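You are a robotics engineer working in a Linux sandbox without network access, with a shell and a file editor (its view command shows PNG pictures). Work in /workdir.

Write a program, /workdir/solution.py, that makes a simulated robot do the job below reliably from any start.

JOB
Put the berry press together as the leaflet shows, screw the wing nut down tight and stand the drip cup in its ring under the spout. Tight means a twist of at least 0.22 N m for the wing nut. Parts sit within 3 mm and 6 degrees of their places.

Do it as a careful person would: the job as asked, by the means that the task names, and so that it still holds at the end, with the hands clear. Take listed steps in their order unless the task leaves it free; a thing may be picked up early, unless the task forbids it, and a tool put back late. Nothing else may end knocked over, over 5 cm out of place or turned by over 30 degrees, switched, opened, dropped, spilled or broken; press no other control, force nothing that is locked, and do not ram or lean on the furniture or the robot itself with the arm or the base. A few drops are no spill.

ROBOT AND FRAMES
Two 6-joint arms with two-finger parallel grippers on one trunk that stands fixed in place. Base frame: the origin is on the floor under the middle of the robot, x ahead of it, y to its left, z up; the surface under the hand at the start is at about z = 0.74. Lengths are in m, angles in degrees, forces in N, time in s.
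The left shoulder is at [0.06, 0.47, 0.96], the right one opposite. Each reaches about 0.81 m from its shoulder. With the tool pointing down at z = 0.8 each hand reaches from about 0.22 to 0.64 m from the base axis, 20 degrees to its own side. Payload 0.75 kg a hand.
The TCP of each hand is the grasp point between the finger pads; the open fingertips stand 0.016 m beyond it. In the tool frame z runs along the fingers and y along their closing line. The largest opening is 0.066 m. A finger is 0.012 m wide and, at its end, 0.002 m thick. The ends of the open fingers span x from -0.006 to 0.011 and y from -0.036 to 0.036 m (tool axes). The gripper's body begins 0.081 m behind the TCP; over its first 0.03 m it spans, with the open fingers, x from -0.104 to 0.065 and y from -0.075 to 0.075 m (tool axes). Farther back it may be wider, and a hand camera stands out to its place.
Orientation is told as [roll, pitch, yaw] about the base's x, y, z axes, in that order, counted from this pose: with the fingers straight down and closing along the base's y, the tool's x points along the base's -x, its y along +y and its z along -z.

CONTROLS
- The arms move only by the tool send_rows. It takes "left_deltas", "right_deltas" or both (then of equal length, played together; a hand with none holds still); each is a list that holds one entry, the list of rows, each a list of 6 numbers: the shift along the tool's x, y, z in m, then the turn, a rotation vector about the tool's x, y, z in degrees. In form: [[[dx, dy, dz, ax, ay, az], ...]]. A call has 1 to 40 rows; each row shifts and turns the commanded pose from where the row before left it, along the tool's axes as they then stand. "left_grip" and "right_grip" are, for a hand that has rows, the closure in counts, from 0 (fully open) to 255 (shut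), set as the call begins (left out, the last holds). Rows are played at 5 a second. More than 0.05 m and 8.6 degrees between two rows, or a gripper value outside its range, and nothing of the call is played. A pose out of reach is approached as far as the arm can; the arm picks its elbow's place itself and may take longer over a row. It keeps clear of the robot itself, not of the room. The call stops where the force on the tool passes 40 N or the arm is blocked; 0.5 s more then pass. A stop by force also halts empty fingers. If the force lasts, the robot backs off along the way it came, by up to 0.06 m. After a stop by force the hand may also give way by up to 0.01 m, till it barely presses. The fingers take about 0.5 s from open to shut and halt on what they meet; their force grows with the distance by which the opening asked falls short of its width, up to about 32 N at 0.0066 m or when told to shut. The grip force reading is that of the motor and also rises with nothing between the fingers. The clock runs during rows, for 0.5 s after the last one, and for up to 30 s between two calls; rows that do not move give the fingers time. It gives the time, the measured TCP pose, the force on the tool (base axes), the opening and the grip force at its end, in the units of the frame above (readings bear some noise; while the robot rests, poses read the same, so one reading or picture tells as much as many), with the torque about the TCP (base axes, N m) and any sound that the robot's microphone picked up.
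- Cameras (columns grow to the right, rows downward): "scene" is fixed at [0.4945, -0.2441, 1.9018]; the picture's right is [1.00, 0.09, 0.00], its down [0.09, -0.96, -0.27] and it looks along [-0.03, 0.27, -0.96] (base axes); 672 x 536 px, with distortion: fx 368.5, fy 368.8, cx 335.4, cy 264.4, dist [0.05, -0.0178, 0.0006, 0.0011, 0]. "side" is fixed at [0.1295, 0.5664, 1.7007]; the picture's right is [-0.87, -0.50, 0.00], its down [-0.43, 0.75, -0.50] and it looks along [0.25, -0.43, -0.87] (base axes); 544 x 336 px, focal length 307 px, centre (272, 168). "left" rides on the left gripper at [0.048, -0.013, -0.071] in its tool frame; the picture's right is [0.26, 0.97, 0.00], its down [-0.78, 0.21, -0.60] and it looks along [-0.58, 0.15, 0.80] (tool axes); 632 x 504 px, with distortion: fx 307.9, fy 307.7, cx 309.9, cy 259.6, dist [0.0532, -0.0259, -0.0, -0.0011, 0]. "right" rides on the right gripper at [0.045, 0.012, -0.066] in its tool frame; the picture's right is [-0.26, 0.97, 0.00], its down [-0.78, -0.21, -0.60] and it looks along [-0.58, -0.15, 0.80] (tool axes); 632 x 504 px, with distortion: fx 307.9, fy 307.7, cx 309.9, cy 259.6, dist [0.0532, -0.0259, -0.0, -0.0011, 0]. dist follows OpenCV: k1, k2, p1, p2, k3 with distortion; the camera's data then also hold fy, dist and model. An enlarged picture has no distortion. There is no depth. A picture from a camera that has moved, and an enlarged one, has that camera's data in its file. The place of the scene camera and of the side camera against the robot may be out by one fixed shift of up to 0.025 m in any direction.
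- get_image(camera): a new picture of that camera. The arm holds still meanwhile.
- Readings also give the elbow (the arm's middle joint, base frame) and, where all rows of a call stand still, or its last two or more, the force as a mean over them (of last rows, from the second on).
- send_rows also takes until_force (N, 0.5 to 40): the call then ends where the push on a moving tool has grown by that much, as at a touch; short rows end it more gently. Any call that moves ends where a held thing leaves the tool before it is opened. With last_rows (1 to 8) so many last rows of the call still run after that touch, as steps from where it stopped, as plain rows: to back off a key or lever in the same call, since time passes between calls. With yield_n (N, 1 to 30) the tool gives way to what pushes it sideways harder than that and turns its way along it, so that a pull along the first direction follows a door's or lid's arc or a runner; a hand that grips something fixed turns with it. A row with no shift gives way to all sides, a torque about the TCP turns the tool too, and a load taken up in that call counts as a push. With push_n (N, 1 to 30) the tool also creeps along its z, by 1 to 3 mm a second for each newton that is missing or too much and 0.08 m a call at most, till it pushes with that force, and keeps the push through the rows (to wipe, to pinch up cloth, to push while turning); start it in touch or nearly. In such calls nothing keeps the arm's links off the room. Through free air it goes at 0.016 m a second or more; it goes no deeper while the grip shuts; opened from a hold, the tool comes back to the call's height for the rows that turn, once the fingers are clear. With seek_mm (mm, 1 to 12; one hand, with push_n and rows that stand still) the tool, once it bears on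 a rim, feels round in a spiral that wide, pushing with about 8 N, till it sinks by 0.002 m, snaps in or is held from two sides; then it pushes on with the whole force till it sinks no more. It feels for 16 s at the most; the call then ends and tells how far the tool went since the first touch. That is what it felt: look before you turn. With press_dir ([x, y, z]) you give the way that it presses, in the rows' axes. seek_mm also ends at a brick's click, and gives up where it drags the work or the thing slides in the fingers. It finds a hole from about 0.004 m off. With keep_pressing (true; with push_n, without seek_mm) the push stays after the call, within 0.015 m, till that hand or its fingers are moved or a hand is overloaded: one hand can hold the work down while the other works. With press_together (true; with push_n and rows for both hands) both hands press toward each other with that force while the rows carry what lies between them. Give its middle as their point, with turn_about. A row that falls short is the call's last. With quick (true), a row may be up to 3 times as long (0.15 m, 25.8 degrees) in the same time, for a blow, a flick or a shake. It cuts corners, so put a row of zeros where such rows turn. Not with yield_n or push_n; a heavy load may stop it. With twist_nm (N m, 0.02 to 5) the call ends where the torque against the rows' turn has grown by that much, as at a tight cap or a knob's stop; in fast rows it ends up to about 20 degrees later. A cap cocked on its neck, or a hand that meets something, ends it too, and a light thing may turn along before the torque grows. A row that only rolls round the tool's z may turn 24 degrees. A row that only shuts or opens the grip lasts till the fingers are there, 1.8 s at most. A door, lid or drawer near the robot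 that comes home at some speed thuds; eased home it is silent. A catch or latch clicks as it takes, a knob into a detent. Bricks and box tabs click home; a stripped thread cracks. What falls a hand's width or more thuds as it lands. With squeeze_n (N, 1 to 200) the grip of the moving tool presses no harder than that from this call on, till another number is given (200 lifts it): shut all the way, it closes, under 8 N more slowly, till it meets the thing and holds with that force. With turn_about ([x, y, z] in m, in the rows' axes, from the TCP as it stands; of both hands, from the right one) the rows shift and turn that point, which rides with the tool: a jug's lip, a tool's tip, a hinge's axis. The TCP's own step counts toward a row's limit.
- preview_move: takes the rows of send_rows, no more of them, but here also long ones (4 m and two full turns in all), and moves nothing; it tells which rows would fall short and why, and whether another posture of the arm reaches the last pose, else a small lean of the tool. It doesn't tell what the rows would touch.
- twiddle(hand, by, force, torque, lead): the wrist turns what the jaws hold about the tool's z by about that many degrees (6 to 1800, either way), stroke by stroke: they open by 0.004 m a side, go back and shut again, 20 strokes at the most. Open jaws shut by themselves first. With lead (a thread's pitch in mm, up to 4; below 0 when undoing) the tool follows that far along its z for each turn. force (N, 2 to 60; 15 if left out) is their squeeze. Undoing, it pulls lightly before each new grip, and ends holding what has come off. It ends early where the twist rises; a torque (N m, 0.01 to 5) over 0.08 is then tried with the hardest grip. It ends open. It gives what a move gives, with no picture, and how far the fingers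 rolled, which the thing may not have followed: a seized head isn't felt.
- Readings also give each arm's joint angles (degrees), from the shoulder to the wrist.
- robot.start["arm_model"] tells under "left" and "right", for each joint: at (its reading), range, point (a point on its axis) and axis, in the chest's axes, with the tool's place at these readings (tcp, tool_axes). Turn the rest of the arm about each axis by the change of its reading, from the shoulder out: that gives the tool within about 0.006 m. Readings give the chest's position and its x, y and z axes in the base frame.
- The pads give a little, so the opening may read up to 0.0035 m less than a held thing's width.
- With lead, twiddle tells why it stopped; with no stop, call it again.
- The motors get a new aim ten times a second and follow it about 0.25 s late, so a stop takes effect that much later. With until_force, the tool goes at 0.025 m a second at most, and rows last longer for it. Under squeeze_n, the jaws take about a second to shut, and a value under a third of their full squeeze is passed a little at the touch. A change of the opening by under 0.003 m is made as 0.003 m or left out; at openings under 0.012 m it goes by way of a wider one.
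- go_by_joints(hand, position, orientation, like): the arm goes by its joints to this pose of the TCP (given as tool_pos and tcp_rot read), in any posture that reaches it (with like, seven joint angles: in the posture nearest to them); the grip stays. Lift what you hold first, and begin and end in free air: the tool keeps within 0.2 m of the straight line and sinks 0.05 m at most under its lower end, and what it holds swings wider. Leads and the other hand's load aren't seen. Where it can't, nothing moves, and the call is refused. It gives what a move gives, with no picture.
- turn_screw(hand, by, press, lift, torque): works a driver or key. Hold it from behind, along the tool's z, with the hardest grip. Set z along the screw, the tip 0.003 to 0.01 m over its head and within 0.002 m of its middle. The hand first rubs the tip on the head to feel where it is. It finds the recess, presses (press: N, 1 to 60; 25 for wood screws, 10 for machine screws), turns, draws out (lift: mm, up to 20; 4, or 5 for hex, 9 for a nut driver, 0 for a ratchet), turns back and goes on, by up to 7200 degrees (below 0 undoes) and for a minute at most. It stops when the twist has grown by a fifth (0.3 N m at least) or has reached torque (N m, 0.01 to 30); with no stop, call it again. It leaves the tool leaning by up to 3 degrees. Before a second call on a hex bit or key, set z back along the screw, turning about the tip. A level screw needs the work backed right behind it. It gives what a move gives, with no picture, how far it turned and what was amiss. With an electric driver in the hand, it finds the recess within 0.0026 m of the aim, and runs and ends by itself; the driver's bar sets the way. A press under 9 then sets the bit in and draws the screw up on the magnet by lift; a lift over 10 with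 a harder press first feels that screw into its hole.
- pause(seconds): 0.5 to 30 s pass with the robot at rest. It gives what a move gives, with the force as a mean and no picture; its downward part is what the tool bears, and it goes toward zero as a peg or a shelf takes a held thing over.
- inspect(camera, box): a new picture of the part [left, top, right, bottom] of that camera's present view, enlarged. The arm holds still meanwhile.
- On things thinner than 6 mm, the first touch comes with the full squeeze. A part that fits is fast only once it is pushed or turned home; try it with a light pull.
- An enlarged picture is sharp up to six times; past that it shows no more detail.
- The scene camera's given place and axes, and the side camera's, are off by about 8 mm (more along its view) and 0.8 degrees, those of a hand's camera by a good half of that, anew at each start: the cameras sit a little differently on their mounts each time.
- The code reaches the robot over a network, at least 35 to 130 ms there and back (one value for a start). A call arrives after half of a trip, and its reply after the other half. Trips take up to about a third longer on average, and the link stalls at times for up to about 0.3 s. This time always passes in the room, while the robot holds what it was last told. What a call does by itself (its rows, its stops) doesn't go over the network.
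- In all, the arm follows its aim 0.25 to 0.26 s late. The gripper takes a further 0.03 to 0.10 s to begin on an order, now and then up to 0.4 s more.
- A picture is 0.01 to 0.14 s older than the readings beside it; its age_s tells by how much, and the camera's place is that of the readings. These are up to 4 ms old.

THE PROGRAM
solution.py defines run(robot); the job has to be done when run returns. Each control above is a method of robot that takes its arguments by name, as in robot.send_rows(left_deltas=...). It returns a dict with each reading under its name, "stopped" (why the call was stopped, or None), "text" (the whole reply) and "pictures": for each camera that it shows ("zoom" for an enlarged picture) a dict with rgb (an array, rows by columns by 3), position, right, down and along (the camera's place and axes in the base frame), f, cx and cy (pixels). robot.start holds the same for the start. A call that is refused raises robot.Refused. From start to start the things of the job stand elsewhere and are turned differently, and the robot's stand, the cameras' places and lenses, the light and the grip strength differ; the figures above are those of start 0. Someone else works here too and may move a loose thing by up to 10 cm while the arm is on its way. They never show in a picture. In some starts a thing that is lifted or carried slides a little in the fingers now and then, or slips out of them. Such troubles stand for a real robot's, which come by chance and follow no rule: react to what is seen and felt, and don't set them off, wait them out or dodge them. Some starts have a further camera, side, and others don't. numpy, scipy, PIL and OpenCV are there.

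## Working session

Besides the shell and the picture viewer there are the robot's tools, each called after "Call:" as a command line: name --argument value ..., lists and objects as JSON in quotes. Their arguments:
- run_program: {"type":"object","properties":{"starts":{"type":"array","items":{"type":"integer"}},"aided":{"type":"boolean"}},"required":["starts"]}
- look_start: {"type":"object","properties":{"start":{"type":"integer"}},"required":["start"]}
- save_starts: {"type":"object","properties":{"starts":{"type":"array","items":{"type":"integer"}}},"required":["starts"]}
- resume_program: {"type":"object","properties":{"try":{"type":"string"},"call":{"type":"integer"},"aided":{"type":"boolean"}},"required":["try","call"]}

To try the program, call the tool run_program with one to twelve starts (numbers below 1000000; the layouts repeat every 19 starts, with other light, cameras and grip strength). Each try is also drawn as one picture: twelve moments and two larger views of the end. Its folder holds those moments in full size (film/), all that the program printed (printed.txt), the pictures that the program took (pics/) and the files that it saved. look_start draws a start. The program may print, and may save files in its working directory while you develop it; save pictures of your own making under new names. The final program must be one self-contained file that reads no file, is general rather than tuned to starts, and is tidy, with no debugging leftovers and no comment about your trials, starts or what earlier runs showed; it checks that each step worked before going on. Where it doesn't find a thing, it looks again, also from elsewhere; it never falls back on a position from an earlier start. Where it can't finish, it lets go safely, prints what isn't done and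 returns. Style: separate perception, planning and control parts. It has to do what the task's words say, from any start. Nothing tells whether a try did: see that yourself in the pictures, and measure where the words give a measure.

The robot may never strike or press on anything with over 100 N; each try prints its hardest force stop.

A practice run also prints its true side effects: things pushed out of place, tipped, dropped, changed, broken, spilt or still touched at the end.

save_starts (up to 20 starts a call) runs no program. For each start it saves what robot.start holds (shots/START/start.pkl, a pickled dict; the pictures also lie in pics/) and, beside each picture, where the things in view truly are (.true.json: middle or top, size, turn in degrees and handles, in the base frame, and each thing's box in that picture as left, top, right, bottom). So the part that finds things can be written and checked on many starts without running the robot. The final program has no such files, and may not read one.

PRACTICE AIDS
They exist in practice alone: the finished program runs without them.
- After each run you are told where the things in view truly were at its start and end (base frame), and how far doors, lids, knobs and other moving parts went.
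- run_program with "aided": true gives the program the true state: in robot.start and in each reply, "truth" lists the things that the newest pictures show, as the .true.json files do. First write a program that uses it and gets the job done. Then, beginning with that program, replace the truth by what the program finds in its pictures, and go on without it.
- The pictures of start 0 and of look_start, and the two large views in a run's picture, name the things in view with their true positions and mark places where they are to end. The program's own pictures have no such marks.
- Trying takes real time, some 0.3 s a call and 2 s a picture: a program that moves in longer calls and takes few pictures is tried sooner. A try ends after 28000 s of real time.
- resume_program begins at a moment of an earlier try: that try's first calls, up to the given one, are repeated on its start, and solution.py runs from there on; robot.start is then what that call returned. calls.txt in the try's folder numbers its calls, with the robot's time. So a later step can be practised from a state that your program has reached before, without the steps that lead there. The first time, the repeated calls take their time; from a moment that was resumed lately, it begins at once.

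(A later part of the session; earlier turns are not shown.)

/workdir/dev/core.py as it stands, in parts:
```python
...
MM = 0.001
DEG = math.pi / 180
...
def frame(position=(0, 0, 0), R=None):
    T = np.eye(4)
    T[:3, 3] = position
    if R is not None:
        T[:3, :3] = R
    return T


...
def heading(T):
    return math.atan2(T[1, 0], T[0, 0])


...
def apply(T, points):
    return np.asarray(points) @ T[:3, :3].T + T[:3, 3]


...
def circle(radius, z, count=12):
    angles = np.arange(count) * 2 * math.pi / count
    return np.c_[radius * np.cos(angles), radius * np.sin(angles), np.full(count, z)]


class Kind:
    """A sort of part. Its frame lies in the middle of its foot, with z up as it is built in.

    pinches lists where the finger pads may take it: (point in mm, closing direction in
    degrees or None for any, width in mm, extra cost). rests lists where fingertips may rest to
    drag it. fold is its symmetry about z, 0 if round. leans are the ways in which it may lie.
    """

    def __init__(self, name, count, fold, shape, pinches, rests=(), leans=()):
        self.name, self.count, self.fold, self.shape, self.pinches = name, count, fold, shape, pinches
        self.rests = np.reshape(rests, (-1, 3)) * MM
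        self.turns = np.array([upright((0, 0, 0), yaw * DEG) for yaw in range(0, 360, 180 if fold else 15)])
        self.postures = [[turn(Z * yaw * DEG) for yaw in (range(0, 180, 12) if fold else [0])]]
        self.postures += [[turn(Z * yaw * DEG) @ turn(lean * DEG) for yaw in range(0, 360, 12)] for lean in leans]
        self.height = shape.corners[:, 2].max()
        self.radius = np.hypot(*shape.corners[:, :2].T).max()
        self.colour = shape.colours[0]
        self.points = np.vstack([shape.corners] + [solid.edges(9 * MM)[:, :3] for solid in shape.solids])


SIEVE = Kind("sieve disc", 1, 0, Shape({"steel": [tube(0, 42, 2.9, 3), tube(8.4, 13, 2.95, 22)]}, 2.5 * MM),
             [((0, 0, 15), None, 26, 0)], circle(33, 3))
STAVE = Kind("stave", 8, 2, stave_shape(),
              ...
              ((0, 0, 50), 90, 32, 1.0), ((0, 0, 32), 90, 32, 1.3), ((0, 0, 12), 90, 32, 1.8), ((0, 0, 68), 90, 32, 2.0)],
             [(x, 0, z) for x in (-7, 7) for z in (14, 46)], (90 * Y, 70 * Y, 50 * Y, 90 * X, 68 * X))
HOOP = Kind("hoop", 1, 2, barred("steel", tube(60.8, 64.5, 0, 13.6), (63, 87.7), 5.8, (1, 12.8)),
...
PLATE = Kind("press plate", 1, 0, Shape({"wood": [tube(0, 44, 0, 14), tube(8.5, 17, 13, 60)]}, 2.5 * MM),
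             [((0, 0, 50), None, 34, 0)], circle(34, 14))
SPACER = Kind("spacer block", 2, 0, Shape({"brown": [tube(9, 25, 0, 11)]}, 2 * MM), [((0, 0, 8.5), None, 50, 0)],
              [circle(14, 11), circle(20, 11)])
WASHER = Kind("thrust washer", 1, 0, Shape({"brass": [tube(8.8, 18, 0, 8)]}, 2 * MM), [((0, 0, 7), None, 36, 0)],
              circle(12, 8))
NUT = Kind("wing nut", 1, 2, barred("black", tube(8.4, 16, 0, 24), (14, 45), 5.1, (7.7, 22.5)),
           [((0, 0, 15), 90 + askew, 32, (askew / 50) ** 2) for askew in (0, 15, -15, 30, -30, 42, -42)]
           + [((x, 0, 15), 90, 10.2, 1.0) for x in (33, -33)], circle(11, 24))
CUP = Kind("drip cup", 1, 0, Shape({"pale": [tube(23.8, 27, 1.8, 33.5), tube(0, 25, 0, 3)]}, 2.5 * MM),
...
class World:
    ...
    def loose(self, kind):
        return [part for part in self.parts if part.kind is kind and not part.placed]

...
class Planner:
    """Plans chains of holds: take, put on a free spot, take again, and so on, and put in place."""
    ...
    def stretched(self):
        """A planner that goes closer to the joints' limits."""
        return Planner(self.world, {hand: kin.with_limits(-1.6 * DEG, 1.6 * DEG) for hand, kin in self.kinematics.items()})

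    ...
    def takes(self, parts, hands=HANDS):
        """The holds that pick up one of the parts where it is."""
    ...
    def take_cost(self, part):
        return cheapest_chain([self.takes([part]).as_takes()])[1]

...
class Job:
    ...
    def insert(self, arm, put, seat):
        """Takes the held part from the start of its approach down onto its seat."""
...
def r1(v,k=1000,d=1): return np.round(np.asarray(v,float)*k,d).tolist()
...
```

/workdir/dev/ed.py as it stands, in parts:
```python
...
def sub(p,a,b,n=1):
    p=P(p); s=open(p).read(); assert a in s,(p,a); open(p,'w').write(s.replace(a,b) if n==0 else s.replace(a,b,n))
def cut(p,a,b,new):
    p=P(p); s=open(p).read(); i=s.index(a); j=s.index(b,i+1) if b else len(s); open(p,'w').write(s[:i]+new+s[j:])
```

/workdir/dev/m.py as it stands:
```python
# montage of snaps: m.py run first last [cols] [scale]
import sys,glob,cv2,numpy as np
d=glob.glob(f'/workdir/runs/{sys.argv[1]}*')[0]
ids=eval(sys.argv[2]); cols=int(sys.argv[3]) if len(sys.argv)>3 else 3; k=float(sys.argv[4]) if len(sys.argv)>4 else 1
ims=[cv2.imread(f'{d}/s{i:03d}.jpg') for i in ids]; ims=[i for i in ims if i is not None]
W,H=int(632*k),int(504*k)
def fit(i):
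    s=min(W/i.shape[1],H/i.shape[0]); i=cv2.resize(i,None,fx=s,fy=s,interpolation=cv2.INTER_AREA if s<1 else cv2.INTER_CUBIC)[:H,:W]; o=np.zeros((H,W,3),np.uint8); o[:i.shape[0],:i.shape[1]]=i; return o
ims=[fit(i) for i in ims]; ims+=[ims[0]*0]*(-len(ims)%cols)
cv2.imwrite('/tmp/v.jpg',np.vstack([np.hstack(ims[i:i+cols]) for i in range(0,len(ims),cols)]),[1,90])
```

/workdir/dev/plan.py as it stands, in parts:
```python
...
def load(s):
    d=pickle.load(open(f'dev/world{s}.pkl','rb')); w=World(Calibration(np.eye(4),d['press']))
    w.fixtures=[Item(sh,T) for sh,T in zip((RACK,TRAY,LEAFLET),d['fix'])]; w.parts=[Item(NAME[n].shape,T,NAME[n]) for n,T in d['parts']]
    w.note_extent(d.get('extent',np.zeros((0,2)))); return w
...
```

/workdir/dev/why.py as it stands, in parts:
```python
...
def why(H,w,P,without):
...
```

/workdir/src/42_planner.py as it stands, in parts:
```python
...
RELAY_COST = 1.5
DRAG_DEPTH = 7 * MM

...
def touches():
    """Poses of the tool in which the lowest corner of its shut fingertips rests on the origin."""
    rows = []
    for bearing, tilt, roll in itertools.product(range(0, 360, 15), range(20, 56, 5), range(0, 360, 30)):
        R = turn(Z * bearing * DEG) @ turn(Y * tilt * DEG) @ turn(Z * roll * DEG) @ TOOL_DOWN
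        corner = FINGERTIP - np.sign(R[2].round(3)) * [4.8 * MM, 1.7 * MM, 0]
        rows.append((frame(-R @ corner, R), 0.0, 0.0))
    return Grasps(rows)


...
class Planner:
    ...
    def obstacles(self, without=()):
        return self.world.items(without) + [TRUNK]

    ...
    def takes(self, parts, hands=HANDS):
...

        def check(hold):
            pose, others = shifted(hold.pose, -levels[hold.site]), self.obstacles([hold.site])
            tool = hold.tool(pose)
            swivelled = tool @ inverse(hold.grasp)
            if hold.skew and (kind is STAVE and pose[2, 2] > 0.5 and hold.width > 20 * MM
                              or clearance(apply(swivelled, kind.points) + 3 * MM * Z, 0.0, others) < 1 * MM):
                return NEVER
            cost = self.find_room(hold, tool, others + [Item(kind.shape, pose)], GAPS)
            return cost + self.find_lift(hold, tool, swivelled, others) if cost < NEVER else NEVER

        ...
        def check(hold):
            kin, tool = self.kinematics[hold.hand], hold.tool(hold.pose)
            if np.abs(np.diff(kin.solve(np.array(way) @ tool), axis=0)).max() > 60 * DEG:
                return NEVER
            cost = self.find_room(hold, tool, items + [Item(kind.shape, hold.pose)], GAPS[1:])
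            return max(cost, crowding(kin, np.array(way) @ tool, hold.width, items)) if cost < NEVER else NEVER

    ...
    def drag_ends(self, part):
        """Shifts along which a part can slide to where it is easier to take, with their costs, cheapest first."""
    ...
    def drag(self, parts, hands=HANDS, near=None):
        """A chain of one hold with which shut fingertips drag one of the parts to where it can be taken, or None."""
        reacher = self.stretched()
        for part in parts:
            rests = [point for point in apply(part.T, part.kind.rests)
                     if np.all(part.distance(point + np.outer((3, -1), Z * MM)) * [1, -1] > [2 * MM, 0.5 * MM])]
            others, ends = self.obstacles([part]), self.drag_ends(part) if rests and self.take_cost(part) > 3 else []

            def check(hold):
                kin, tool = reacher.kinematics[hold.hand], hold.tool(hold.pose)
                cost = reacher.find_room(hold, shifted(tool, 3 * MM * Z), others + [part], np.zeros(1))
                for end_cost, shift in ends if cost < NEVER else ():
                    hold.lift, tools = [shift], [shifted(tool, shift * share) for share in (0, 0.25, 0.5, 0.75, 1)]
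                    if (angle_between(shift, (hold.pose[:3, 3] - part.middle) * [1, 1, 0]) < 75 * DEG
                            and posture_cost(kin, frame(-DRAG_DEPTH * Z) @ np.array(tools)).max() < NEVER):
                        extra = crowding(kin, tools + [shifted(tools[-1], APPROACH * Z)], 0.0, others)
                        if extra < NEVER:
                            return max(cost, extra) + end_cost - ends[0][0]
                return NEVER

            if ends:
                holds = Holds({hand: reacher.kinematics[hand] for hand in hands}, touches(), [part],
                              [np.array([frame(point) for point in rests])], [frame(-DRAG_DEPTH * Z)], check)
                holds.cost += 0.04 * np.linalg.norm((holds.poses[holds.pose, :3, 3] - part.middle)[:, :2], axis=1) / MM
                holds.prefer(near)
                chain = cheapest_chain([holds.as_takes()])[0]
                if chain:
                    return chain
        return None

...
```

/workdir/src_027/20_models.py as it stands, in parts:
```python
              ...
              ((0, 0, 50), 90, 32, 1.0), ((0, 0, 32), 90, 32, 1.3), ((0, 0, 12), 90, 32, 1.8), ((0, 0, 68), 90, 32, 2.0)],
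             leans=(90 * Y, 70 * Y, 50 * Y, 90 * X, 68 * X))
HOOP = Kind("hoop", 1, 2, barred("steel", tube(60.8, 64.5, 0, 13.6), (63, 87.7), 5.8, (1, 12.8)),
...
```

View /tmp/v.jpg

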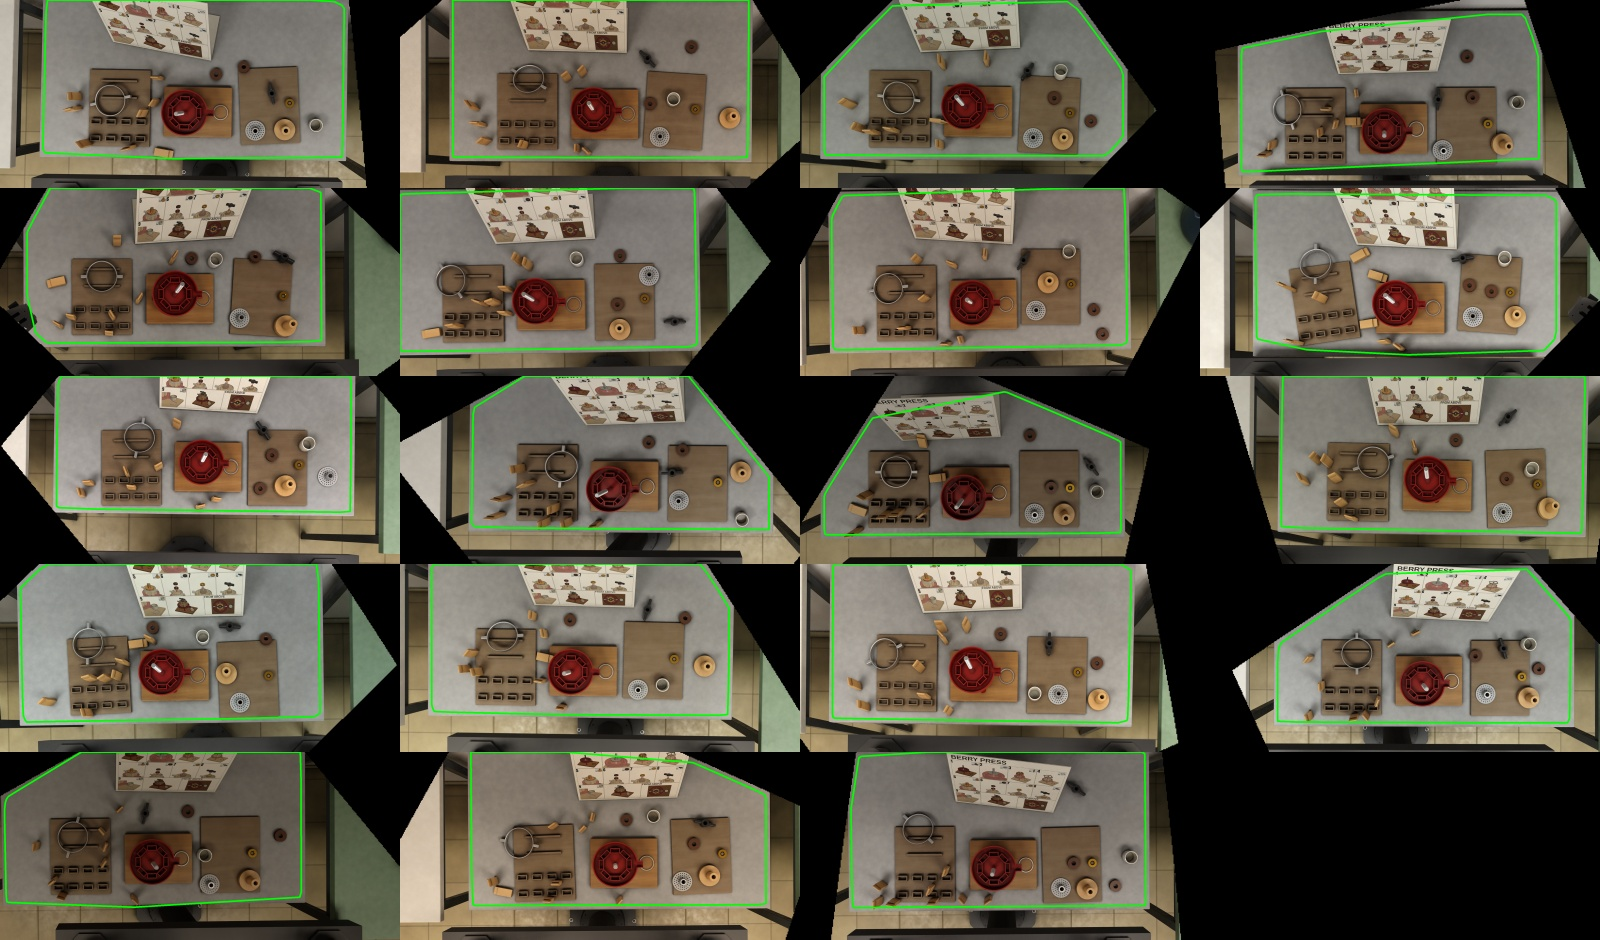

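```bash
cd /workdir; export OMP_NUM_THREADS=1; cat dev/sn.py | head; grep -c . runs/028_start14/log.txt; python3 dev/m.py 028_start14 "[8,9,10,12,13,14]" 3 0.8
```

```text
# sn.py run from to [cols] [scale]: montage of the snaps between two calls (numbers read from log order)
import sys,glob,os,subprocess
d=glob.glob(f'/workdir/runs/{sys.argv[1]}*')[0]; a,b=int(sys.argv[2]),int(sys.argv[3])
ks=sorted((os.path.getmtime(f),int(os.path.basename(f)[1:5])) for f in glob.glob(d+'/k0*.pkl'))
t0=min(t for t,c in ks if c>=a)-0.2; t1=min([t for t,c in ks if c>b]+[1e18])-0.2
ids=[int(os.path.basename(f)[1:4]) for f in sorted(glob.glob(d+'/s*.jpg')) if t0<=os.path.getmtime(f)<t1]
print(ids); subprocess.run(['python3','/workdir/dev/m.py',sys.argv[1],str(ids)]+sys.argv[4:])
50
```

View /tmp/v.jpg

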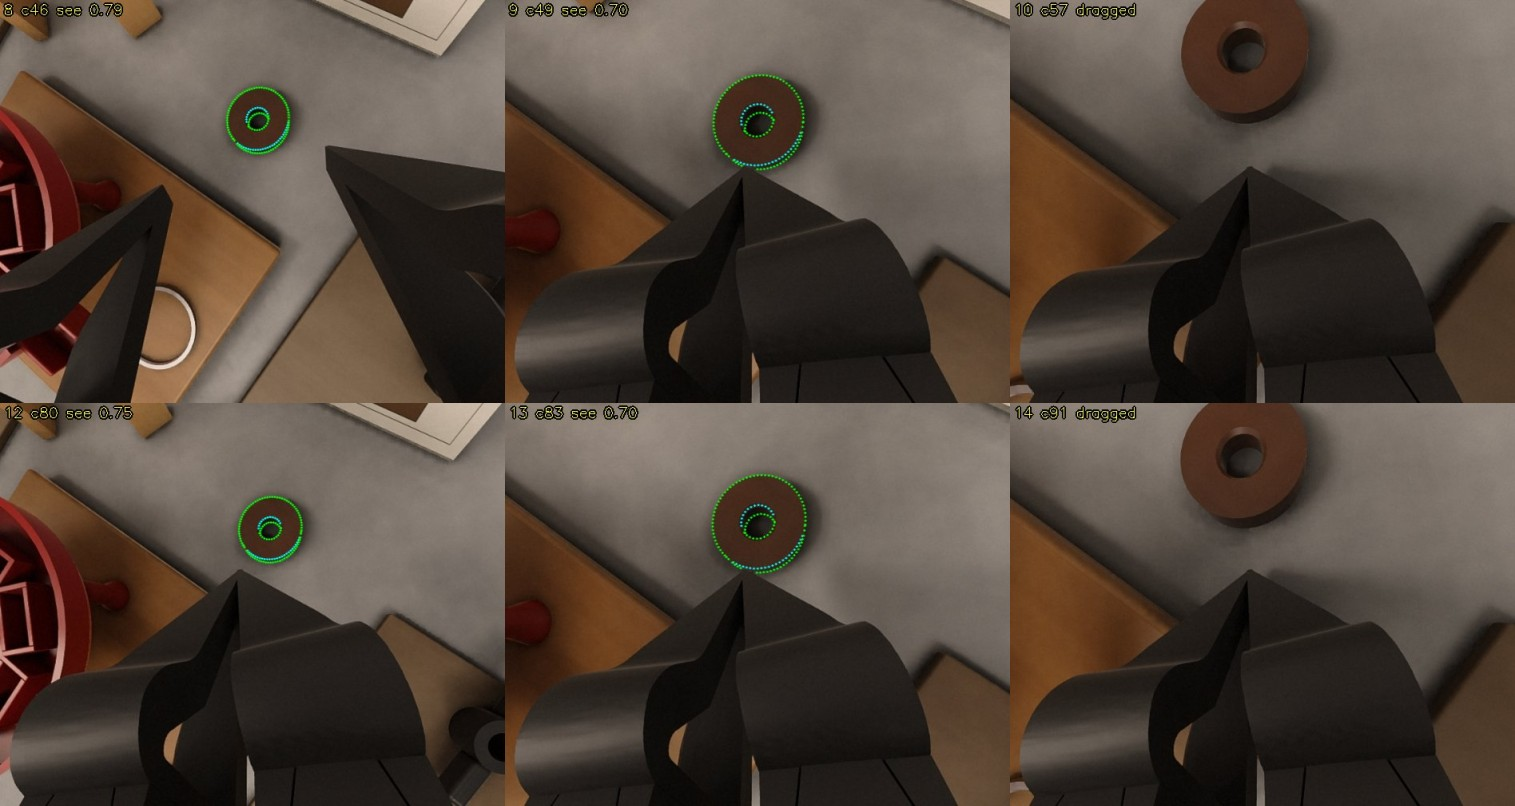

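```bash
cd /workdir; cat dev/dry.py; cat dev/pa.sh; cat dev/why.py; cat dev/build.py; cat dev/e_full.py
```

```text
# dry run of the job's planning logic; argv: seeds (layout = seed % 19; seeds >= 19 shuffle some parts), cost limit
import sys; sys.path.insert(0,'dev')
from plan import *
import core
core.log=lambda *a:None
class Dry(Job):
    def __init__(s,w,lim):
        s.world,s.planner,s.active,s.tight,s.drags=w,Planner(w,KIN),None,False,0; s.arms={}; s.out=[]; s.n=0; s.lim=lim
    def prepare(s):
        s.goals=[g for step in leaflet_goals(s.world.press) for g in s.planner.hardest_first(step)]; return True
    def approach(s,plan,parts):
        t=time.time(); c=plan(parts); t=time.time()-t
        if c and (max(h.cost for h in c)>s.lim or len(c)>4 or c[0].width==0 or t>15 or len(getattr(plan,'keywords',{}).get('away',()))): s.out.append(f'{parts[0].kind.name[:6]} '+describe(c)[:150]+f' {t:.0f}s')
        return c
    def pick(s,take): s.part=take.site
    def put(s,put,goal):
        s.n+=1; s.part.T=put.pose; s.part.placed=put.site.in_press; put.site.part=s.part
    def drag(s,h): h.site.T=shifted(h.site.T,h.lift[0])
    def survey(s,wanted=None): pass
    def tighten(s,nut): s.planner.crank(nut.T[:3,3]); return True
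def shuffle(w,seed):
    r=np.random.default_rng(seed)
    for part in r.choice(w.parts,6,replace=False):
        if part.T[2,2]<.9: continue
        for _ in range(30):
            T=moved(part.T,np.r_[r.uniform(.04,.1)*unit(np.r_[r.standard_normal(2),0]),0,0,r.uniform(-.6,.6)])
            if not(.23<T[0,3]<.72 and abs(T[1,3])<.68): continue
            T=w.rest(part.kind,T,T[:3,3]+9*Z); p=apply(T,part.kind.points); p[:,2]=np.maximum(p[:,2],p[:,2].min()+.004)
            if T[2,2]>.99 and clearance(p,0.,w.items([part]))>.003 and min((q.distance(T[None,:3,3]+.004*Z)[0] for q in w.parts if q is not part))>part.kind.radius*.5 and min(np.linalg.norm((T[:3,3]-k.shoulder)[:2]) for k in KIN.values())<.73: part.T=T; break
if __name__=='__main__':
  for s in eval(sys.argv[1]):
    w=load(s%19); t=time.time()
    if s>=19: shuffle(w,s)
    j=Dry(w,float(sys.argv[2])); res='ok'
    try: j.assemble()
    except Trouble as e: res=f'FAIL {e} {[(q.kind.name[:6],r1(q.middle[:2],100,0)) for q in w.loose(next(g for g in j.goals if g.part is None).kind)]}'
    print(s,res,f'{time.time()-t:.0f}s moves',j.n,*('\n   '+o for o in j.out),flush=True)
export OMP_NUM_THREADS=1; cd /workdir; python3 dev/build.py
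(timeout ${T:-570} python3 dev/dry.py "list($1)[::2]" $2 > /tmp/p1 2>&1 & timeout ${T:-570} python3 dev/dry.py "list($1)[1::2]" $2 > /tmp/p2 2>&1; wait); cat /tmp/p1 /tmp/p2
import sys; sys.path.insert(0,'dev')
from plan import *
import collections
def upto(s,name):
    w=load(s); P=Planner(w,KIN)
    for g in itertools.chain(*leaflet_goals(w.press)):
        if g.name.startswith(name): return w,P,g
        q=min((q for q in w.parts if q.kind is g.kind and not q.placed),key=lambda q:min(np.linalg.norm(q.middle-k.shoulder) for k in KIN.values())); q.T=g.seat; q.placed=True; g.part=q
def why(H,w,P,without):
    c=collections.Counter(); best={}
    for n in range(len(H.cost)):
        h=H.confirm(n)
        if h.cost<NEVER: key=(h.hand,'ok')
        else:
            pts,r=arm_at(KIN[h.hand],[h.tool(h.pose)],h.width+9*MM); worst=(clearance(pts,r,[])[0],'table')
            for it in P.obstacles(without):
                d=it.distance(pts[0])-r
                if d.min()<worst[0]: worst=(d.min(),(it.kind.name if it.kind else 'press' if it.shape is PRESS_BULK else 'fix')+' ball '+str(np.round(apply(inverse(h.tool(h.pose)),pts[0][d.argmin()])*1000).astype(int).tolist()))
            key=(h.hand,worst[1].split(' ball')[0] if worst[0]<.002 else 'way')
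            if key not in best or worst[0]>best[key][0]: best[key]=(round(worst[0]*1000,1),worst[1],round(angle_between(h.tool(h.pose)[:3,2],-Z)/DEG))
        c[key]+=1
    print('  ',{k:(v,best.get(k)) for k,v in c.items()})
if __name__=='__main__':
  for s,name in eval(sys.argv[1]):
    w,P,g=upto(s,name); parts=[q for q in w.parts if q.kind is g.kind and not q.placed]
    print(s,name,[r1(q.middle,1,3) for q in parts],[[round(float(np.linalg.norm((q.middle-k.shoulder)[:2])),3) for k in KIN.values()] for q in parts], round(heading(parts[0].T)/DEG))
    why(P.takes(parts),w,P,parts); why(P.puts([g],P.obstacles(parts)),w,P,parts)
import glob,sys,re
src='\n\n\n'.join(open(f).read().rstrip('\n') for f in sorted(glob.glob('/workdir/src/*.py')))+'\n'
dbg=open('/workdir/dev/dbg.py').read()
open('/workdir/dev/core.py','w').write(src+'\n\n'+dbg)
if len(sys.argv)>1 and sys.argv[1]=='final':
    open('/workdir/solution.py','w').write(''.join(l for l in src.splitlines(True) if not l.rstrip().endswith('#D')))
elif len(sys.argv)>1:
    open('/workdir/solution.py','w').write(src+'\n\n'+dbg+'\n\n'+'\n\n'.join(open(f).read() for f in sys.argv[1:] if f!='debug'))
import traceback
plain_run=run
def run(robot):
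    DBG['keep']=True
    try: plain_run(Spy(robot))
    except Exception: log(traceback.format_exc()); print('EXC')
    import resource; log('cpu',time.process_time(),'MB',resource.getrusage(0).ru_maxrss/1024)
```

```bash
cd /workdir; cat src/15_kinematics.py; cat src/38_eyes.py
```

```text
TOOL_DOWN = np.diag([-1.0, 1.0, -1.0])
JOINT_READINGS = [0, 1, 3, 4, 5, 6]


def tool_frame(position, degrees):
    return frame(position, Rotation.from_euler("xyz", degrees, degrees=True).as_matrix() @ TOOL_DOWN)


class Kinematics:
    """Closed-form kinematics of one arm, measured from the robot's arm model.

    All joint angles are counted so that both arms have the same formulas.
    """

    def __init__(self, model, chest):
        points, axes = np.array(model["point"]), np.array(model["axis"])
        side = np.sign(axes[0, 2])
        self.signs = np.array([side, 1, 1, side, 1, side])
        self.shoulder = points[1] + np.round(chest, 3)
        upper, lower = points[3] - points[1], points[5] - points[3]
        self.upper, self.lower = np.linalg.norm(upper), np.linalg.norm(lower)
        self.hand = np.linalg.norm(np.array(model["tcp"]) - points[5])
        self.bend = self.joints(model["at"])[2] - angle_between(upper, lower)
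        limits = np.sort(np.array(model["range"])[JOINT_READINGS] * self.signs[:, None], axis=1) * DEG
        self.low, self.high = limits[:, 0].copy(), limits[:, 1].copy()
        self.low[2], self.low[4] = self.bend + 8 * DEG, 8 * DEG

    def joints(self, reading):
        return np.array(reading, float)[JOINT_READINGS] * self.signs * DEG

    def chain(self, q):
        """Tool pose, with a point on each joint's axis and the axes."""
        R = turn(Z * q[0])
        elbow = self.shoulder + R @ [math.sin(q[1] + self.bend), 0, math.cos(q[1] + self.bend)] * self.upper
        forearm = R @ turn(Y * (q[1] + q[2]))
        wrist = elbow + forearm[:, 2] * self.lower
        rolled = forearm @ turn(Z * q[3])
        tool = rolled @ turn(Y * q[4]) @ turn(Z * q[5])
        points = np.array([self.shoulder, self.shoulder, elbow, wrist, wrist, wrist])
        axes = np.array([Z, R[:, 1], R[:, 1], forearm[:, 2], rolled[:, 1], tool[:, 2]])
        return frame(wrist + tool[:, 2] * self.hand, tool), points, axes

    def forward(self, q):
        return self.chain(q)[0]

    def jacobian(self, q):
        T, points, axes = self.chain(q)
        return np.c_[np.cross(axes, T[:3, 3] - points), axes].T

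    def solve(self, T):
        """Joint angles (elbow up) for one pose or a stack; nan where the wrist is out of reach."""
        offset = T[..., :3, 3] - T[..., :3, 2] * self.hand - self.shoulder
        swing = np.arctan2(offset[..., 1], offset[..., 0])
        out, span = np.hypot(offset[..., 0], offset[..., 1]), np.linalg.norm(offset, axis=-1)
        cosine = (span ** 2 - self.upper ** 2 - self.lower ** 2) / (2 * self.upper * self.lower)
        fold = np.arccos(np.where(np.abs(cosine) <= 1, cosine, np.nan))
        lean = np.arctan2(out, offset[..., 2]) - np.arctan2(self.lower * np.sin(fold),
                                                             self.upper + self.lower * np.cos(fold))
        cs, ss, cp, sp = np.cos(swing), np.sin(swing), np.cos(lean + fold), np.sin(lean + fold)
        forearm = np.stack([np.stack([cs * cp, ss * cp, -sp], -1), np.stack([-ss, cs, 0 * cs], -1),
                            np.stack([cs * sp, ss * sp, cp], -1)], -2)
        W = forearm @ T[..., :3, :3]
        return np.stack([swing, lean - self.bend, fold + self.bend, np.arctan2(W[..., 1, 2], W[..., 0, 2]),
                         np.arccos(np.clip(W[..., 2, 2], -1, 1)), np.arctan2(W[..., 2, 1], -W[..., 2, 0])], -1)

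    def with_limits(self, low, high):
        """The same arm with its joints' limits moved by these amounts."""
        other = copy.copy(self)
        other.low, other.high = self.low + low, self.high + high
        return other

    def outreach(self, q):
        """How far the wrist is ahead of the axis of the first joint."""
        return self.upper * np.sin(q[..., 1] + self.bend) + self.lower * np.sin(q[..., 1] + q[..., 2])

    def margin(self, q):
        """Least distance of any joint from its limit; -1 for a pose out of reach."""
        return np.nan_to_num(np.minimum(q - self.low, self.high - q).min(-1), nan=-1.0)
class Eyes:
    """Takes pictures and keeps the world up to date."""

    def __init__(self, robot):
        self.robot, self.world = robot, None
        self.tints = {hand: white_point(robot.start["pictures"][hand]["rgb"]) for hand in HANDS}
        self.scene_used, self.blind = None, {}

    def overhead(self):
        """A sharp view of the whole table, joined from enlarged pictures of the scene camera."""
        wide = self.robot.get_image(camera="scene")["pictures"]["scene"]
        whole = View(wide, 1)
        pixels = whole.project(np.array(list(itertools.product((0.18, 0.84), (-0.8, 0.8), (TABLE_Z, TABLE_Z + 0.08)))))
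        full = np.array([whole.width, whole.height])
        size = full // 3.5
        low, high = np.clip(pixels.min(0), 0, full - size), np.clip(pixels.max(0), size, full)
        counts = np.ceil((high - low - 8) / (size - 8)).astype(int)
        corners = itertools.product(*(np.linspace(low[k], high[k] - size[k], counts[k]) for k in range(2)))
        tiles = [self.robot.inspect(camera="scene", box=[int(value) for value in (*corner, *(corner + size))])
                 ["pictures"]["zoom"] for corner in np.floor(list(corners))]
        picture = overhead_picture(wide, tiles)
        return View(picture, white_point(picture["rgb"][250:750, 400:1700]))

    def survey(self, wanted=None):
        """Finds the press and the fixtures at first, and every time the parts that are not yet in place.

        If no part of a wanted kind is plain to see, a doubtful one will do.
        """
        view = self.overhead()
        if self.world is None:
            pictures = [picture for name, picture in self.robot.start["pictures"].items() if name != "scene"]
            calibration = find_press(view, [View(picture, white_point(picture["rgb"])) for picture in pictures])
            if calibration is None:
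                raise Trouble("the press is not to be seen")
            self.world = World(calibration)
        if not self.world.fixtures:
            find_fixtures(view, self.world)
        view.T = self.world.calibration.scene
        self.world.parts = [part for part in self.world.parts if part.placed]
        if self.scene_used is not None:
            self.follow_press(view)
        detect_all(view, self.world)
        if wanted is not None and not self.world.loose(wanted):
            detect(view, self.world, wanted, lying=True, least=0.42)
        if self.scene_used is None:
            self.world.note_extent()
            self.world.note_extent(bare_table(view, self.world))
        self.scene_used = view.T
        log("survey", [(part.kind.name[:6], round(float(part.merit), 2)) for part in self.world.parts if not part.placed and part.merit < 0.7], len(self.world.parts))  #D
        snap("survey", view, [(item.shape, item.T) for item in self.world.fixtures + self.world.parts])  #D

    def search(self, arm, kind):
        """Looks for a kind of part with a hand's camera."""
        view = self.hand_view(arm)
        view.usable = ~self.blind[arm.name]
        detect(view, self.world, kind, lying=True, least=0.6)
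        snap("search", view, [(item.shape, item.T) for item in self.world.loose(kind)])  #D

    def follow_press(self, view):
        """Finds the press again in an overhead view, as it may have been pushed."""
        T, others = self.world.press, self.world.sights([self.world.press_item])
        poses = [T @ upright((0, 0, 0), yaw * DEG) for yaw in range(-15, 16, 3)]
        cov = spread((10 * MM, 10 * MM, 0.1 * MM), (0.02 * DEG, 0.02 * DEG, 5 * DEG))
        for _, start in slide_search(view, PRESS, poses, 45 * MM, resolution=400)[:1]:
            fit = refine(view, PRESS, T, cov, others, start, reach=10)
            step = step_between(T, fit.T)
            log("follow", round(fit.quality, 2), rs(step))  #D
            if fit.quality > 0.55 and (np.linalg.norm(step[:3]) > 2 * MM or abs(step[5]) > 1 * DEG):
                self.world.move_press(fit.T)

    def settle_survey(self):
        """Moves what the survey found by what has since been learnt of the scene camera's place."""
        change = self.world.calibration.scene @ inverse(self.scene_used)
        for item in self.world.fixtures + self.world.parts:
            shift = apply(change, item.T[:3, 3]) - item.T[:3, 3]
            item.T = moved(item.T, np.r_[shift[:2], 0, 0, 0, heading(change)])
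        self.world.extent = apply(change, np.insert(self.world.extent, 2, TABLE_Z, axis=1))[:, :2]

    def hand_view(self, arm):
        picture = arm.picture()
        return View(picture, exposed_white(picture["rgb"], self.tints[arm.name]), arm.pose @ arm.camera)

    def hiding(self, arm, without=()):
        """What may hide something from a hand's camera."""
        own = [(fingers(round(arm.opening / MM)), arm.pose)]
        if arm.held is not None and arm.held not in without:
            own.append((arm.held.shape, arm.held_pose))
        return own + self.world.sights([*without, arm.held])

    def learn_mount(self, arm, views):
        """Corrects the place of a hand's camera by the outline of the open fingers, which are dark in all views."""
        level = np.clip(np.max([view.rgb.mean(2) for view in views], axis=0), 0.33, 0.75) - 0.25
        self.blind[arm.name] = cv2.dilate(np.uint8(level < 0.2), np.ones((9, 9))) > 0
        view = copy.copy(views[0])
        view.rgb, view.T = np.dstack([level] * 3), arm.given_camera
        cov = spread_about(np.eye(4), view.eye, spread((5 * MM, 5 * MM, 8 * MM), 0.5 * DEG, view.T[:3, :3]))
        shape, fit = fingers(round(arm.opening / MM)), Fit(np.eye(4), cov)
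        for reach in (30, 30, 12):
            fit = refine(view, shape, np.eye(4), cov, start=fit.T, reach=reach)
        log("mount", arm.name, round(fit.quality, 2), rs(step_between(np.eye(4), fit.T)))  #D
        if fit.quality > 0.6:
            arm.camera = inverse(fit.T) @ arm.given_camera

    def see_press(self, arm, view, radius=0.0):
        """The press as it appears to this arm now."""
        T, others = self.world.press, self.hiding(arm, [self.world.press_item])
        cov, start = self.world.calibration.doubt(arm, T), T
        if radius:
            for _, start in slide_search(view, PRESS, [T], radius, others, resolution=400):
                start = refine(view, PRESS, T, cov, others, start, reach=25).T
        fit = refine(view, PRESS, T, cov, others, start)
        log("press", round(fit.quality, 2), round(fit.seen, 2), rs(step_between(T, fit.T)), r1(fit.sigma()[:3], d=2))  #D
        return fit

    def calibrate(self, arm, view):
        """Learns the arm's errors from a look at the press."""
        view.T = arm.pose @ arm.camera
        fit = self.see_press(arm, view, 45 * MM)
        snap("calibrate", view, [(PRESS, fit.T)], self.hiding(arm, [self.world.press_item]))  #D
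        if fit.quality > 0.5:
            self.world.calibration.learn(arm, fit, self.world.press)
        return fit.quality > 0.5

    def see_item(self, arm, view, item, hops=9):
        """The best fit of a thing on the table near where it is thought to be."""
        others, fits = self.hiding(arm, [item]), []
        shift, lean, radius = (1.5 * MM, 2 * DEG, 6 * MM) if item.fresh else (4 * MM, 6 * DEG, 26 * MM)
        for guess in [self.world.levelled(item.kind, item.T)] + ([] if item.fresh else self.other_leans(item)):
            slope = 0.4 * DEG + min(lean, 0.5 * angle_between(guess[:3, 2], Z))
            own = spread_about(guess, apply(guess, item.shape.middle), spread(shift, (slope, slope, 4 * DEG)))
            cov = self.world.calibration.doubt(arm, guess, own)
            for _, start in slide_search(view, item.shape, [guess], radius, others, resolution=600):
                fits.append(thorough_fit(view, item.shape, guess, cov, others, start, 6 * MM * view.scale(item.middle), hops))
        return max(fits, key=lambda fit: fit.merit, default=Fit(item.T, None))

    def other_leans(self, item):
        """Poses that the scene camera can hardly tell from the one it gave."""
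        up, eye = item.T[:3, 2], self.world.calibration.scene[:3, 3]
        lean = angle_between(up, Z)
        if item.kind is None or lean < 8 * DEG:
            return []
        leans = np.array([45, 60, 75, 90]) * DEG if lean > 30 * DEG else [0.0]
        return [self.world.rest(item.kind, turned_about(item.T, item.middle, unit(np.cross(Z, up)) * (other - lean)), eye)
                for other in leans]

    def see_part(self, arm, part, neighbours=False):
        """Measures a loose part from close by, and if asked the things round it."""
        view = self.hand_view(arm)
        keep("part", raw=view.raw, pic={k:x for k,x in DBG['pic'].items() if k!='rgb'}, VT=view.T, tint=self.tints[arm.name], opening=arm.opening, pose=arm.pose, T=part.T, kind=part.kind.name, truth=DBG["truth"]) if DBG.get("keep") else 0  #D
        fit = self.see_item(arm, view, part)
        log("see", part.kind.name, round(fit.quality, 2), round(fit.seen, 2), rs(step_between(part.T, fit.T)))  #D
        snap(f"see {fit.quality:.2f}", view, [(part.shape, fit.T)], self.hiding(arm, [part]))  #D
        if fit.merit < 0.42:
            self.world.letdowns.append(part)
            raise Trouble(f"the {part.kind.name} is not where it was")
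        part.T, part.fresh = fit.T, True
        for item in self.world.fixtures + self.world.parts if neighbours else ():
            if item is not part and not item.placed and item.distance(part.middle[None])[0] < 90 * MM:
                fit = self.see_item(arm, view, item, hops=1)
                if fit.quality > 0.6 and fit.seen > (0.5 if item.kind else 0.2):
                    item.T = fit.T

    def see_held(self, arm, view, slipped=False):
        """Measures how the part sits in the fingers; tells how well the picture bears that out."""
        part, T = arm.held, arm.held_pose
        others, fits = self.hiding(arm, [part]), []
        for shift, swing, handicap in ((1.5 * MM, 2 * DEG, 0.0), (5 * MM, 9 * DEG, 0.0 if slipped else 0.05)):
            own = spread((shift, 0.7 * MM, shift), (1.5 * DEG, swing, 1.5 * DEG), arm.pose[:3, :3])
            fits.append(thorough_fit(view, part.shape, T, spread_about(T, apply(arm.pose, PAD), own), others))
            fits[-1].merit -= handicap
        fit = max(fits, key=lambda fit: fit.merit)
        log("held", fits.index(fit), round(fit.quality, 2), round(fit.support, 2), rs(step_between(inverse(arm.grasp), inverse(arm.pose) @ fit.T)), r1(fit.sigma()[:3], d=2))  #D
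        if fit.quality > 0.45:
            arm.grasp = inverse(fit.T) @ arm.pose
        return fit.quality > 0.45

    def see_nut(self, arm, nut):
        """The wing nut on the spindle and the press, as they appear to this arm. The nut may have turned and sunk."""
        view = self.hand_view(arm)
        press, others = self.see_press(arm, view).T, self.hiding(arm, [nut])
        height = (inverse(self.world.press) @ nut.T)[2, 3]
        poses = [press @ upright((0, 0, height), yaw * DEG) for yaw in range(0, 180, 5)]
        cov, fits = spread((1.2 * MM, 1.2 * MM, 4 * MM), (1 * DEG, 1 * DEG, 5 * DEG)), []
        for _, start in slide_search(view, nut.shape, poses, 4 * MM, others, resolution=900)[:3]:
            fits.append(thorough_fit(view, nut.shape, frame(poses[0][:3, 3], start[:3, :3]), cov, others, start, hops=6))
        fit = max(fits, key=lambda fit: fit.merit, default=Fit(nut.T, cov))
        log("nut", round(fit.quality, 2), round(fit.seen, 2), rs(step_between(np.eye(4), inverse(press) @ fit.T)), round(heading(fit.T) / DEG, 1), r1(fit.sigma()[:3], d=2), true_of(NUT, nut.middle))  #D
        snap(f"nut {fit.quality:.2f}", view, [(PRESS, press), (nut.shape, fit.T)], self.hiding(arm, [nut, self.world.press_item]))  #D
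        keep("nut", raw=view.raw, pic={k:x for k,x in DBG['pic'].items() if k!='rgb'}, VT=view.T, tint=self.tints[arm.name], opening=arm.opening, pose=arm.pose, T=nut.T, press=press, truth=DBG["truth"]) if DBG.get("keep") else 0  #D
        if fit.merit < 0.4:
            raise Trouble("the wing nut is not to be seen on the spindle")
        nut.T = self.world.press @ inverse(press) @ fit.T
        return fit.T

    def sits(self, arm, part):
        """Whether a part that has been built in is seen in its place."""
        view = self.hand_view(arm)
        press = self.see_press(arm, view)
        seat = press.T @ inverse(self.world.press) @ part.T
        cov = spread(2 * MM, 4 * DEG) if part.kind is CUP else spread(0.8 * MM, 1 * DEG)
        fit = thorough_fit(view, part.shape, seat, cov, self.hiding(arm, [part]), hops=3)
        step = step_between(seat, fit.T)
        log("seated", round(fit.quality, 2), round(fit.support, 2), round(fit.seen, 2), rs(step))  #D
        check_truth(None, part, "seated")  #D
        snap(f"seated {fit.quality:.2f}", view, [(PRESS, press.T), (part.shape, fit.T)], self.hiding(arm, [part, self.world.press_item]))  #D
        return (fit.quality > 0.45 and np.linalg.norm(step[:2]) < 2.8 * MM and abs(step[2]) < 4 * MM
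                and np.linalg.norm(step[3:]) < 4 * DEG)
```

```bash
cd /workdir; export OMP_NUM_THREADS=1; cat dev/plan.py; cat > /tmp/t1.py <<'E'
import sys; sys.path.insert(0,'dev')
from why import *
for s,kind in ((4,SPACER),(14,SPACER),(16,SPACER),(18,NUT),(10,SPACER),(3,SPACER),(11,SPACER),(15,SPACER),(13,SPACER)):
    w=load(s); P=Planner(w,KIN)
    for q in w.loose(kind):
        d=[round(float(np.linalg.norm((q.middle-k.shoulder)[:2])),3) for k in KIN.values()]
        if min(d)<.62: continue
        print(s,kind.name,r1(q.middle,1,3),d,round(heading(q.T)/DEG),'cost',round(P.take_cost(q),1),round(P.stretched().take_cost(q),1))
        why(P.stretched().takes([q]),w,P,[q])
k=KIN['right']; print(k.upper,k.lower,k.hand,k.bend/DEG,k.low/DEG,k.high/DEG,k.shoulder)
E
python3 dev/build.py; python3 /tmp/t1.py
```

```text
import sys,time; sys.path.insert(0,'dev')
from det import *
st=pickle.load(open('shots/0/start.pkl','rb')); KIN={h:Kinematics(st['arm_model'][h],st['chest position']) for h in HANDS}
def load(s):
    d=pickle.load(open(f'dev/world{s}.pkl','rb')); w=World(Calibration(np.eye(4),d['press']))
    w.fixtures=[Item(sh,T) for sh,T in zip((RACK,TRAY,LEAFLET),d['fix'])]; w.parts=[Item(NAME[n].shape,T,NAME[n]) for n,T in d['parts']]
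    w.note_extent(d.get('extent',np.zeros((0,2)))); return w
if __name__=='__main__':
  lim=float(sys.argv[2]) if len(sys.argv)>2 else 4
  for s in eval(sys.argv[1]):
    w=load(s); P=Planner(w,KIN); out=[]; t=time.time(); n=0
    for step in leaflet_goals(w.press):
        for goal in P.hardest_first(step):
            for k in range(4):
                parts=[q for q in w.parts if q.kind is goal.kind and not q.placed]; t0=time.time()
                c=P.plan(goal,parts) if parts else None
                if c is None: out.append(f'  **{goal.name} NONE {[np.round(q.middle,2).tolist() for q in parts]} {time.time()-t0:.0f}s'); break
                n+=1
                if max(h.cost for h in c)>lim or len(c)>4 or time.time()-t0>8: out.append('  '+describe(c)+f' {time.time()-t0:.0f}s')
                part=c[0].site; part.T=c[1].pose
                if c[1].site is goal: part.placed=True; goal.part=part; break
    print(s,f'{time.time()-t:.0f}s moves',n,*('\n'+o for o in out),flush=True)
4 spacer block [0.613, 0.031, 0.745] [0.706, 0.746] 0 cost inf inf
   {('left', 'stave'): (6, (np.float64(-17.6), 'stave ball [-11, -37, -88]', 45)), ('left', 'press'): (10, (np.float64(-41.3), 'press ball [-78, -12, -122]', 45))}
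14 spacer block [0.616, 0.013, 0.744] [0.72, 0.736] 0 cost inf inf
   {('left', 'press'): (4, (np.float64(-37.1), 'press ball [-98, -12, -122]', 45))}
16 spacer block [0.637, 0.056, 0.745] [0.711, 0.781] 0 cost inf 1.6
   {('left', 'press'): (13, (np.float64(-19.2), 'press ball [-98, 12, -122]', 45)), ('left', 'ok'): (1, None)}
18 wing nut [0.764, -0.326, 0.752] [1.062, 0.718] 54 cost inf 1.9
   {('right', 'ok'): (1, None)}
10 spacer block [0.678, -0.142, 0.744] [0.87, 0.699] 0 cost 0.7 0.7
   {('right', 'fix'): (6, (np.float64(-3.4), 'fix ball [-98, 12, -122]', 45)), ('right', 'ok'): (14, None)}
3 spacer block [0.692, -0.278, 0.745] [0.979, 0.66] 0 cost 0.3 0.3
   {('right', 'ok'): (63, None), ('right', 'wing nut'): (1, (np.float64(0.0), 'wing nut ball [-98, -12, -122]', 41)), ('right', 'fix'): (3, (np.float64(-3.7), 'fix ball [-98, -12, -122]', 45)), ('right', 'spacer block'): (2, (np.float64(-16.1), 'spacer block ball [-98, 12, -122]', 46))}
13 spacer block [0.651, 0.139, 0.744] [0.677, 0.849] 0 cost 0.7 0.7
   {('left', 'stave'): (17, (np.float64(-13.2), 'stave ball [-58, -12, -122]', 45)), ('left', 'ok'): (10, None), ('left', 'press'): (12, (np.float64(-35.5), 'press ball [-98, 12, -122]', 45))}
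0.3058668010752393 0.3000063166001676 0.19972826540076893 11.211752546433743 [-175.         -104.           19.21175255 -175.            8.
 -175.        ] [175.  70. 178. 175. 126. 175.] [ 0.06 -0.47  0.96]
```

```bash
cd /workdir; export OMP_NUM_THREADS=1; cat dev/ed.py; grep -n "rests\|DRAG_DEPTH\|drags" src/*.py dev/dbg.py dev/dry.py; cat > /tmp/e.py <<'E'
import sys; sys.path.insert(0,'dev')
from ed import *
sub('20','''degrees or None for any, width in mm, extra cost). rests lists where fingertips may rest to
    drag it. fold is its symmetry about z, 0 if round. leans are the ways in which it may lie.''',
'''degrees or None for any, width in mm, extra cost). bore is the radius in mm of the hole at its
    top, by which it can be dragged. fold is its symmetry about z, 0 if round. leans are the ways
    in which it may lie.''')
sub('20','pinches, rests=(), leans=()):','pinches, bore=0.0, leans=()):')
sub('20','''        self.rests = np.reshape(rests, (-1, 3)) * MM
''','')
sub('20','''        self.radius = np.hypot''','''        self.hooks = circle((bore - 5) * MM, self.height, 12 if bore else 0)
        self.radius = np.hypot''')
sub('20','None, 26, 0)], circle(33, 3))','None, 26, 0)], 8.4)')
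sub('20','[(x, 0, z) for x in (-7, 7) for z in (14, 46)], (90 * Y','leans=(90 * Y')
sub('20','None, 34, 0)], circle(34, 14))','None, 34, 0)], 8.5)')
sub('20','''None, 50, 0)],
              [circle(14, 11), circle(20, 11)])''','None, 50, 0)], 9)')
sub('20','''None, 36, 0)],
              circle(12, 8))''','None, 36, 0)], 8.8)')
sub('20','circle(11, 24))','8.4)')
sub('20','''    angles = np.arange(count) * 2 * math.pi / count
''','''    angles = np.linspace(0, 2 * math.pi, count, endpoint=False)
''')
sub('42','DRAG_DEPTH = 7 * MM','HOOK_DEPTH = 5 * MM')
sub('42','''with which shut fingertips drag one of the parts to where it can be taken, or None."""''','''with which shut fingertips hook one of the parts and drag it into reach, or None."""''')
cut('42','            rests = [point for point','            def check(hold):\n                kin, tool = reacher','''            others, hooks = self.obstacles([part]), apply(part.T, part.kind.hooks)
            ends = self.drag_ends(part) if len(hooks) and self.take_cost(part) > 3 else []

''')
sub('42','''[np.array([frame(point) for point in rests])], [frame(-DRAG_DEPTH * Z)], check)
                holds.cost += 0.04 * np.linalg.norm((holds.poses[holds.pose, :3, 3] - part.middle)[:, :2], axis=1) / MM
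''','''[np.array([frame(point) for point in hooks])], [frame(-HOOK_DEPTH * Z)], check)
''')
sub('42','frame(-DRAG_DEPTH * Z) @ np.array(tools)','frame(-HOOK_DEPTH * Z) @ np.array(tools)')
sub('42','range(20, 56, 5)','range(20, 56, 3)')
E
python3 /tmp/e.py; sed -n '/def drag(self, parts/,/def shadowed/p' src/42_planner.py
```

```text
import glob
def P(p): return p if '/' in p else glob.glob(f'/workdir/src/{p}*')[0]
def sub(p,a,b,n=1):
    p=P(p); s=open(p).read(); assert a in s,(p,a); open(p,'w').write(s.replace(a,b) if n==0 else s.replace(a,b,n))
def cut(p,a,b,new):
    p=P(p); s=open(p).read(); i=s.index(a); j=s.index(b,i+1) if b else len(s); open(p,'w').write(s[:i]+new+s[j:])
src/20_models.py:9:SHOULDER = 60 * MM  # the height on a stave at which the hoop rests
src/20_models.py:65:    degrees or None for any, width in mm, extra cost). rests lists where fingertips may rest to
src/20_models.py:69:    def __init__(self, name, count, fold, shape, pinches, rests=(), leans=()):
src/20_models.py:71:        self.rests = np.reshape(rests, (-1, 3)) * MM
src/36_world.py:99:        """How far a part that rests on the table or a slab seems to float over it, by errors of measuring."""
src/42_planner.py:10:DRAG_DEPTH = 7 * MM
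src/42_planner.py:85:    """Poses of the tool in which the lowest corner of its shut fingertips rests on the origin."""
src/42_planner.py:337:            rests = [point for point in apply(part.T, part.kind.rests)
src/42_planner.py:339:            others, ends = self.obstacles([part]), self.drag_ends(part) if rests and self.take_cost(part) > 3 else []
src/42_planner.py:347:                            and posture_cost(kin, frame(-DRAG_DEPTH * Z) @ np.array(tools)).max() < NEVER):
src/42_planner.py:355:                              [np.array([frame(point) for point in rests])], [frame(-DRAG_DEPTH * Z)], check)
src/60_job.py:20:        self.goals, self.tight, self.drags = [], False, 0
src/60_job.py:120:        pressed = shifted(tool, -DRAG_DEPTH * Z)
src/60_job.py:325:        self.drags += 1
src/60_job.py:326:        chain = self.drags % 3 and self.approach(self.planner.drag, parts)
dev/dry.py:8:        s.world,s.planner,s.active,s.tight,s.drags=w,Planner(w,KIN),None,False,0; s.arms={}; s.out=[]; s.n=0; s.lim=lim
    def drag(self, parts, hands=HANDS, near=None):
        """A chain of one hold with which shut fingertips hook one of the parts and drag it into reach, or None."""
        reacher = self.stretched()
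        for part in parts:
            others, hooks = self.obstacles([part]), apply(part.T, part.kind.hooks)
            ends = self.drag_ends(part) if len(hooks) and self.take_cost(part) > 3 else []

            def check(hold):
                kin, tool = reacher.kinematics[hold.hand], hold.tool(hold.pose)
                cost = reacher.find_room(hold, shifted(tool, 3 * MM * Z), others + [part], np.zeros(1))
                for end_cost, shift in ends if cost < NEVER else ():
                    hold.lift, tools = [shift], [shifted(tool, shift * share) for share in (0, 0.25, 0.5, 0.75, 1)]
                    if (angle_between(shift, (hold.pose[:3, 3] - part.middle) * [1, 1, 0]) < 75 * DEG
                            and posture_cost(kin, frame(-HOOK_DEPTH * Z) @ np.array(tools)).max() < NEVER):
                        extra = crowding(kin, tools + [shifted(tools[-1], APPROACH * Z)], 0.0, others)
                        if extra < NEVER:
                            return max(cost, extra) + end_cost - ends[0][0]
                return NEVER

            if ends:
                holds = Holds({hand: reacher.kinematics[hand] for hand in hands}, touches(), [part],
                              [np.array([frame(point) for point in hooks])], [frame(-HOOK_DEPTH * Z)], check)
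                holds.prefer(near)
                chain = cheapest_chain([holds.as_takes()])[0]
                if chain:
                    return chain
        return None

    def shadowed(self, goals):
```

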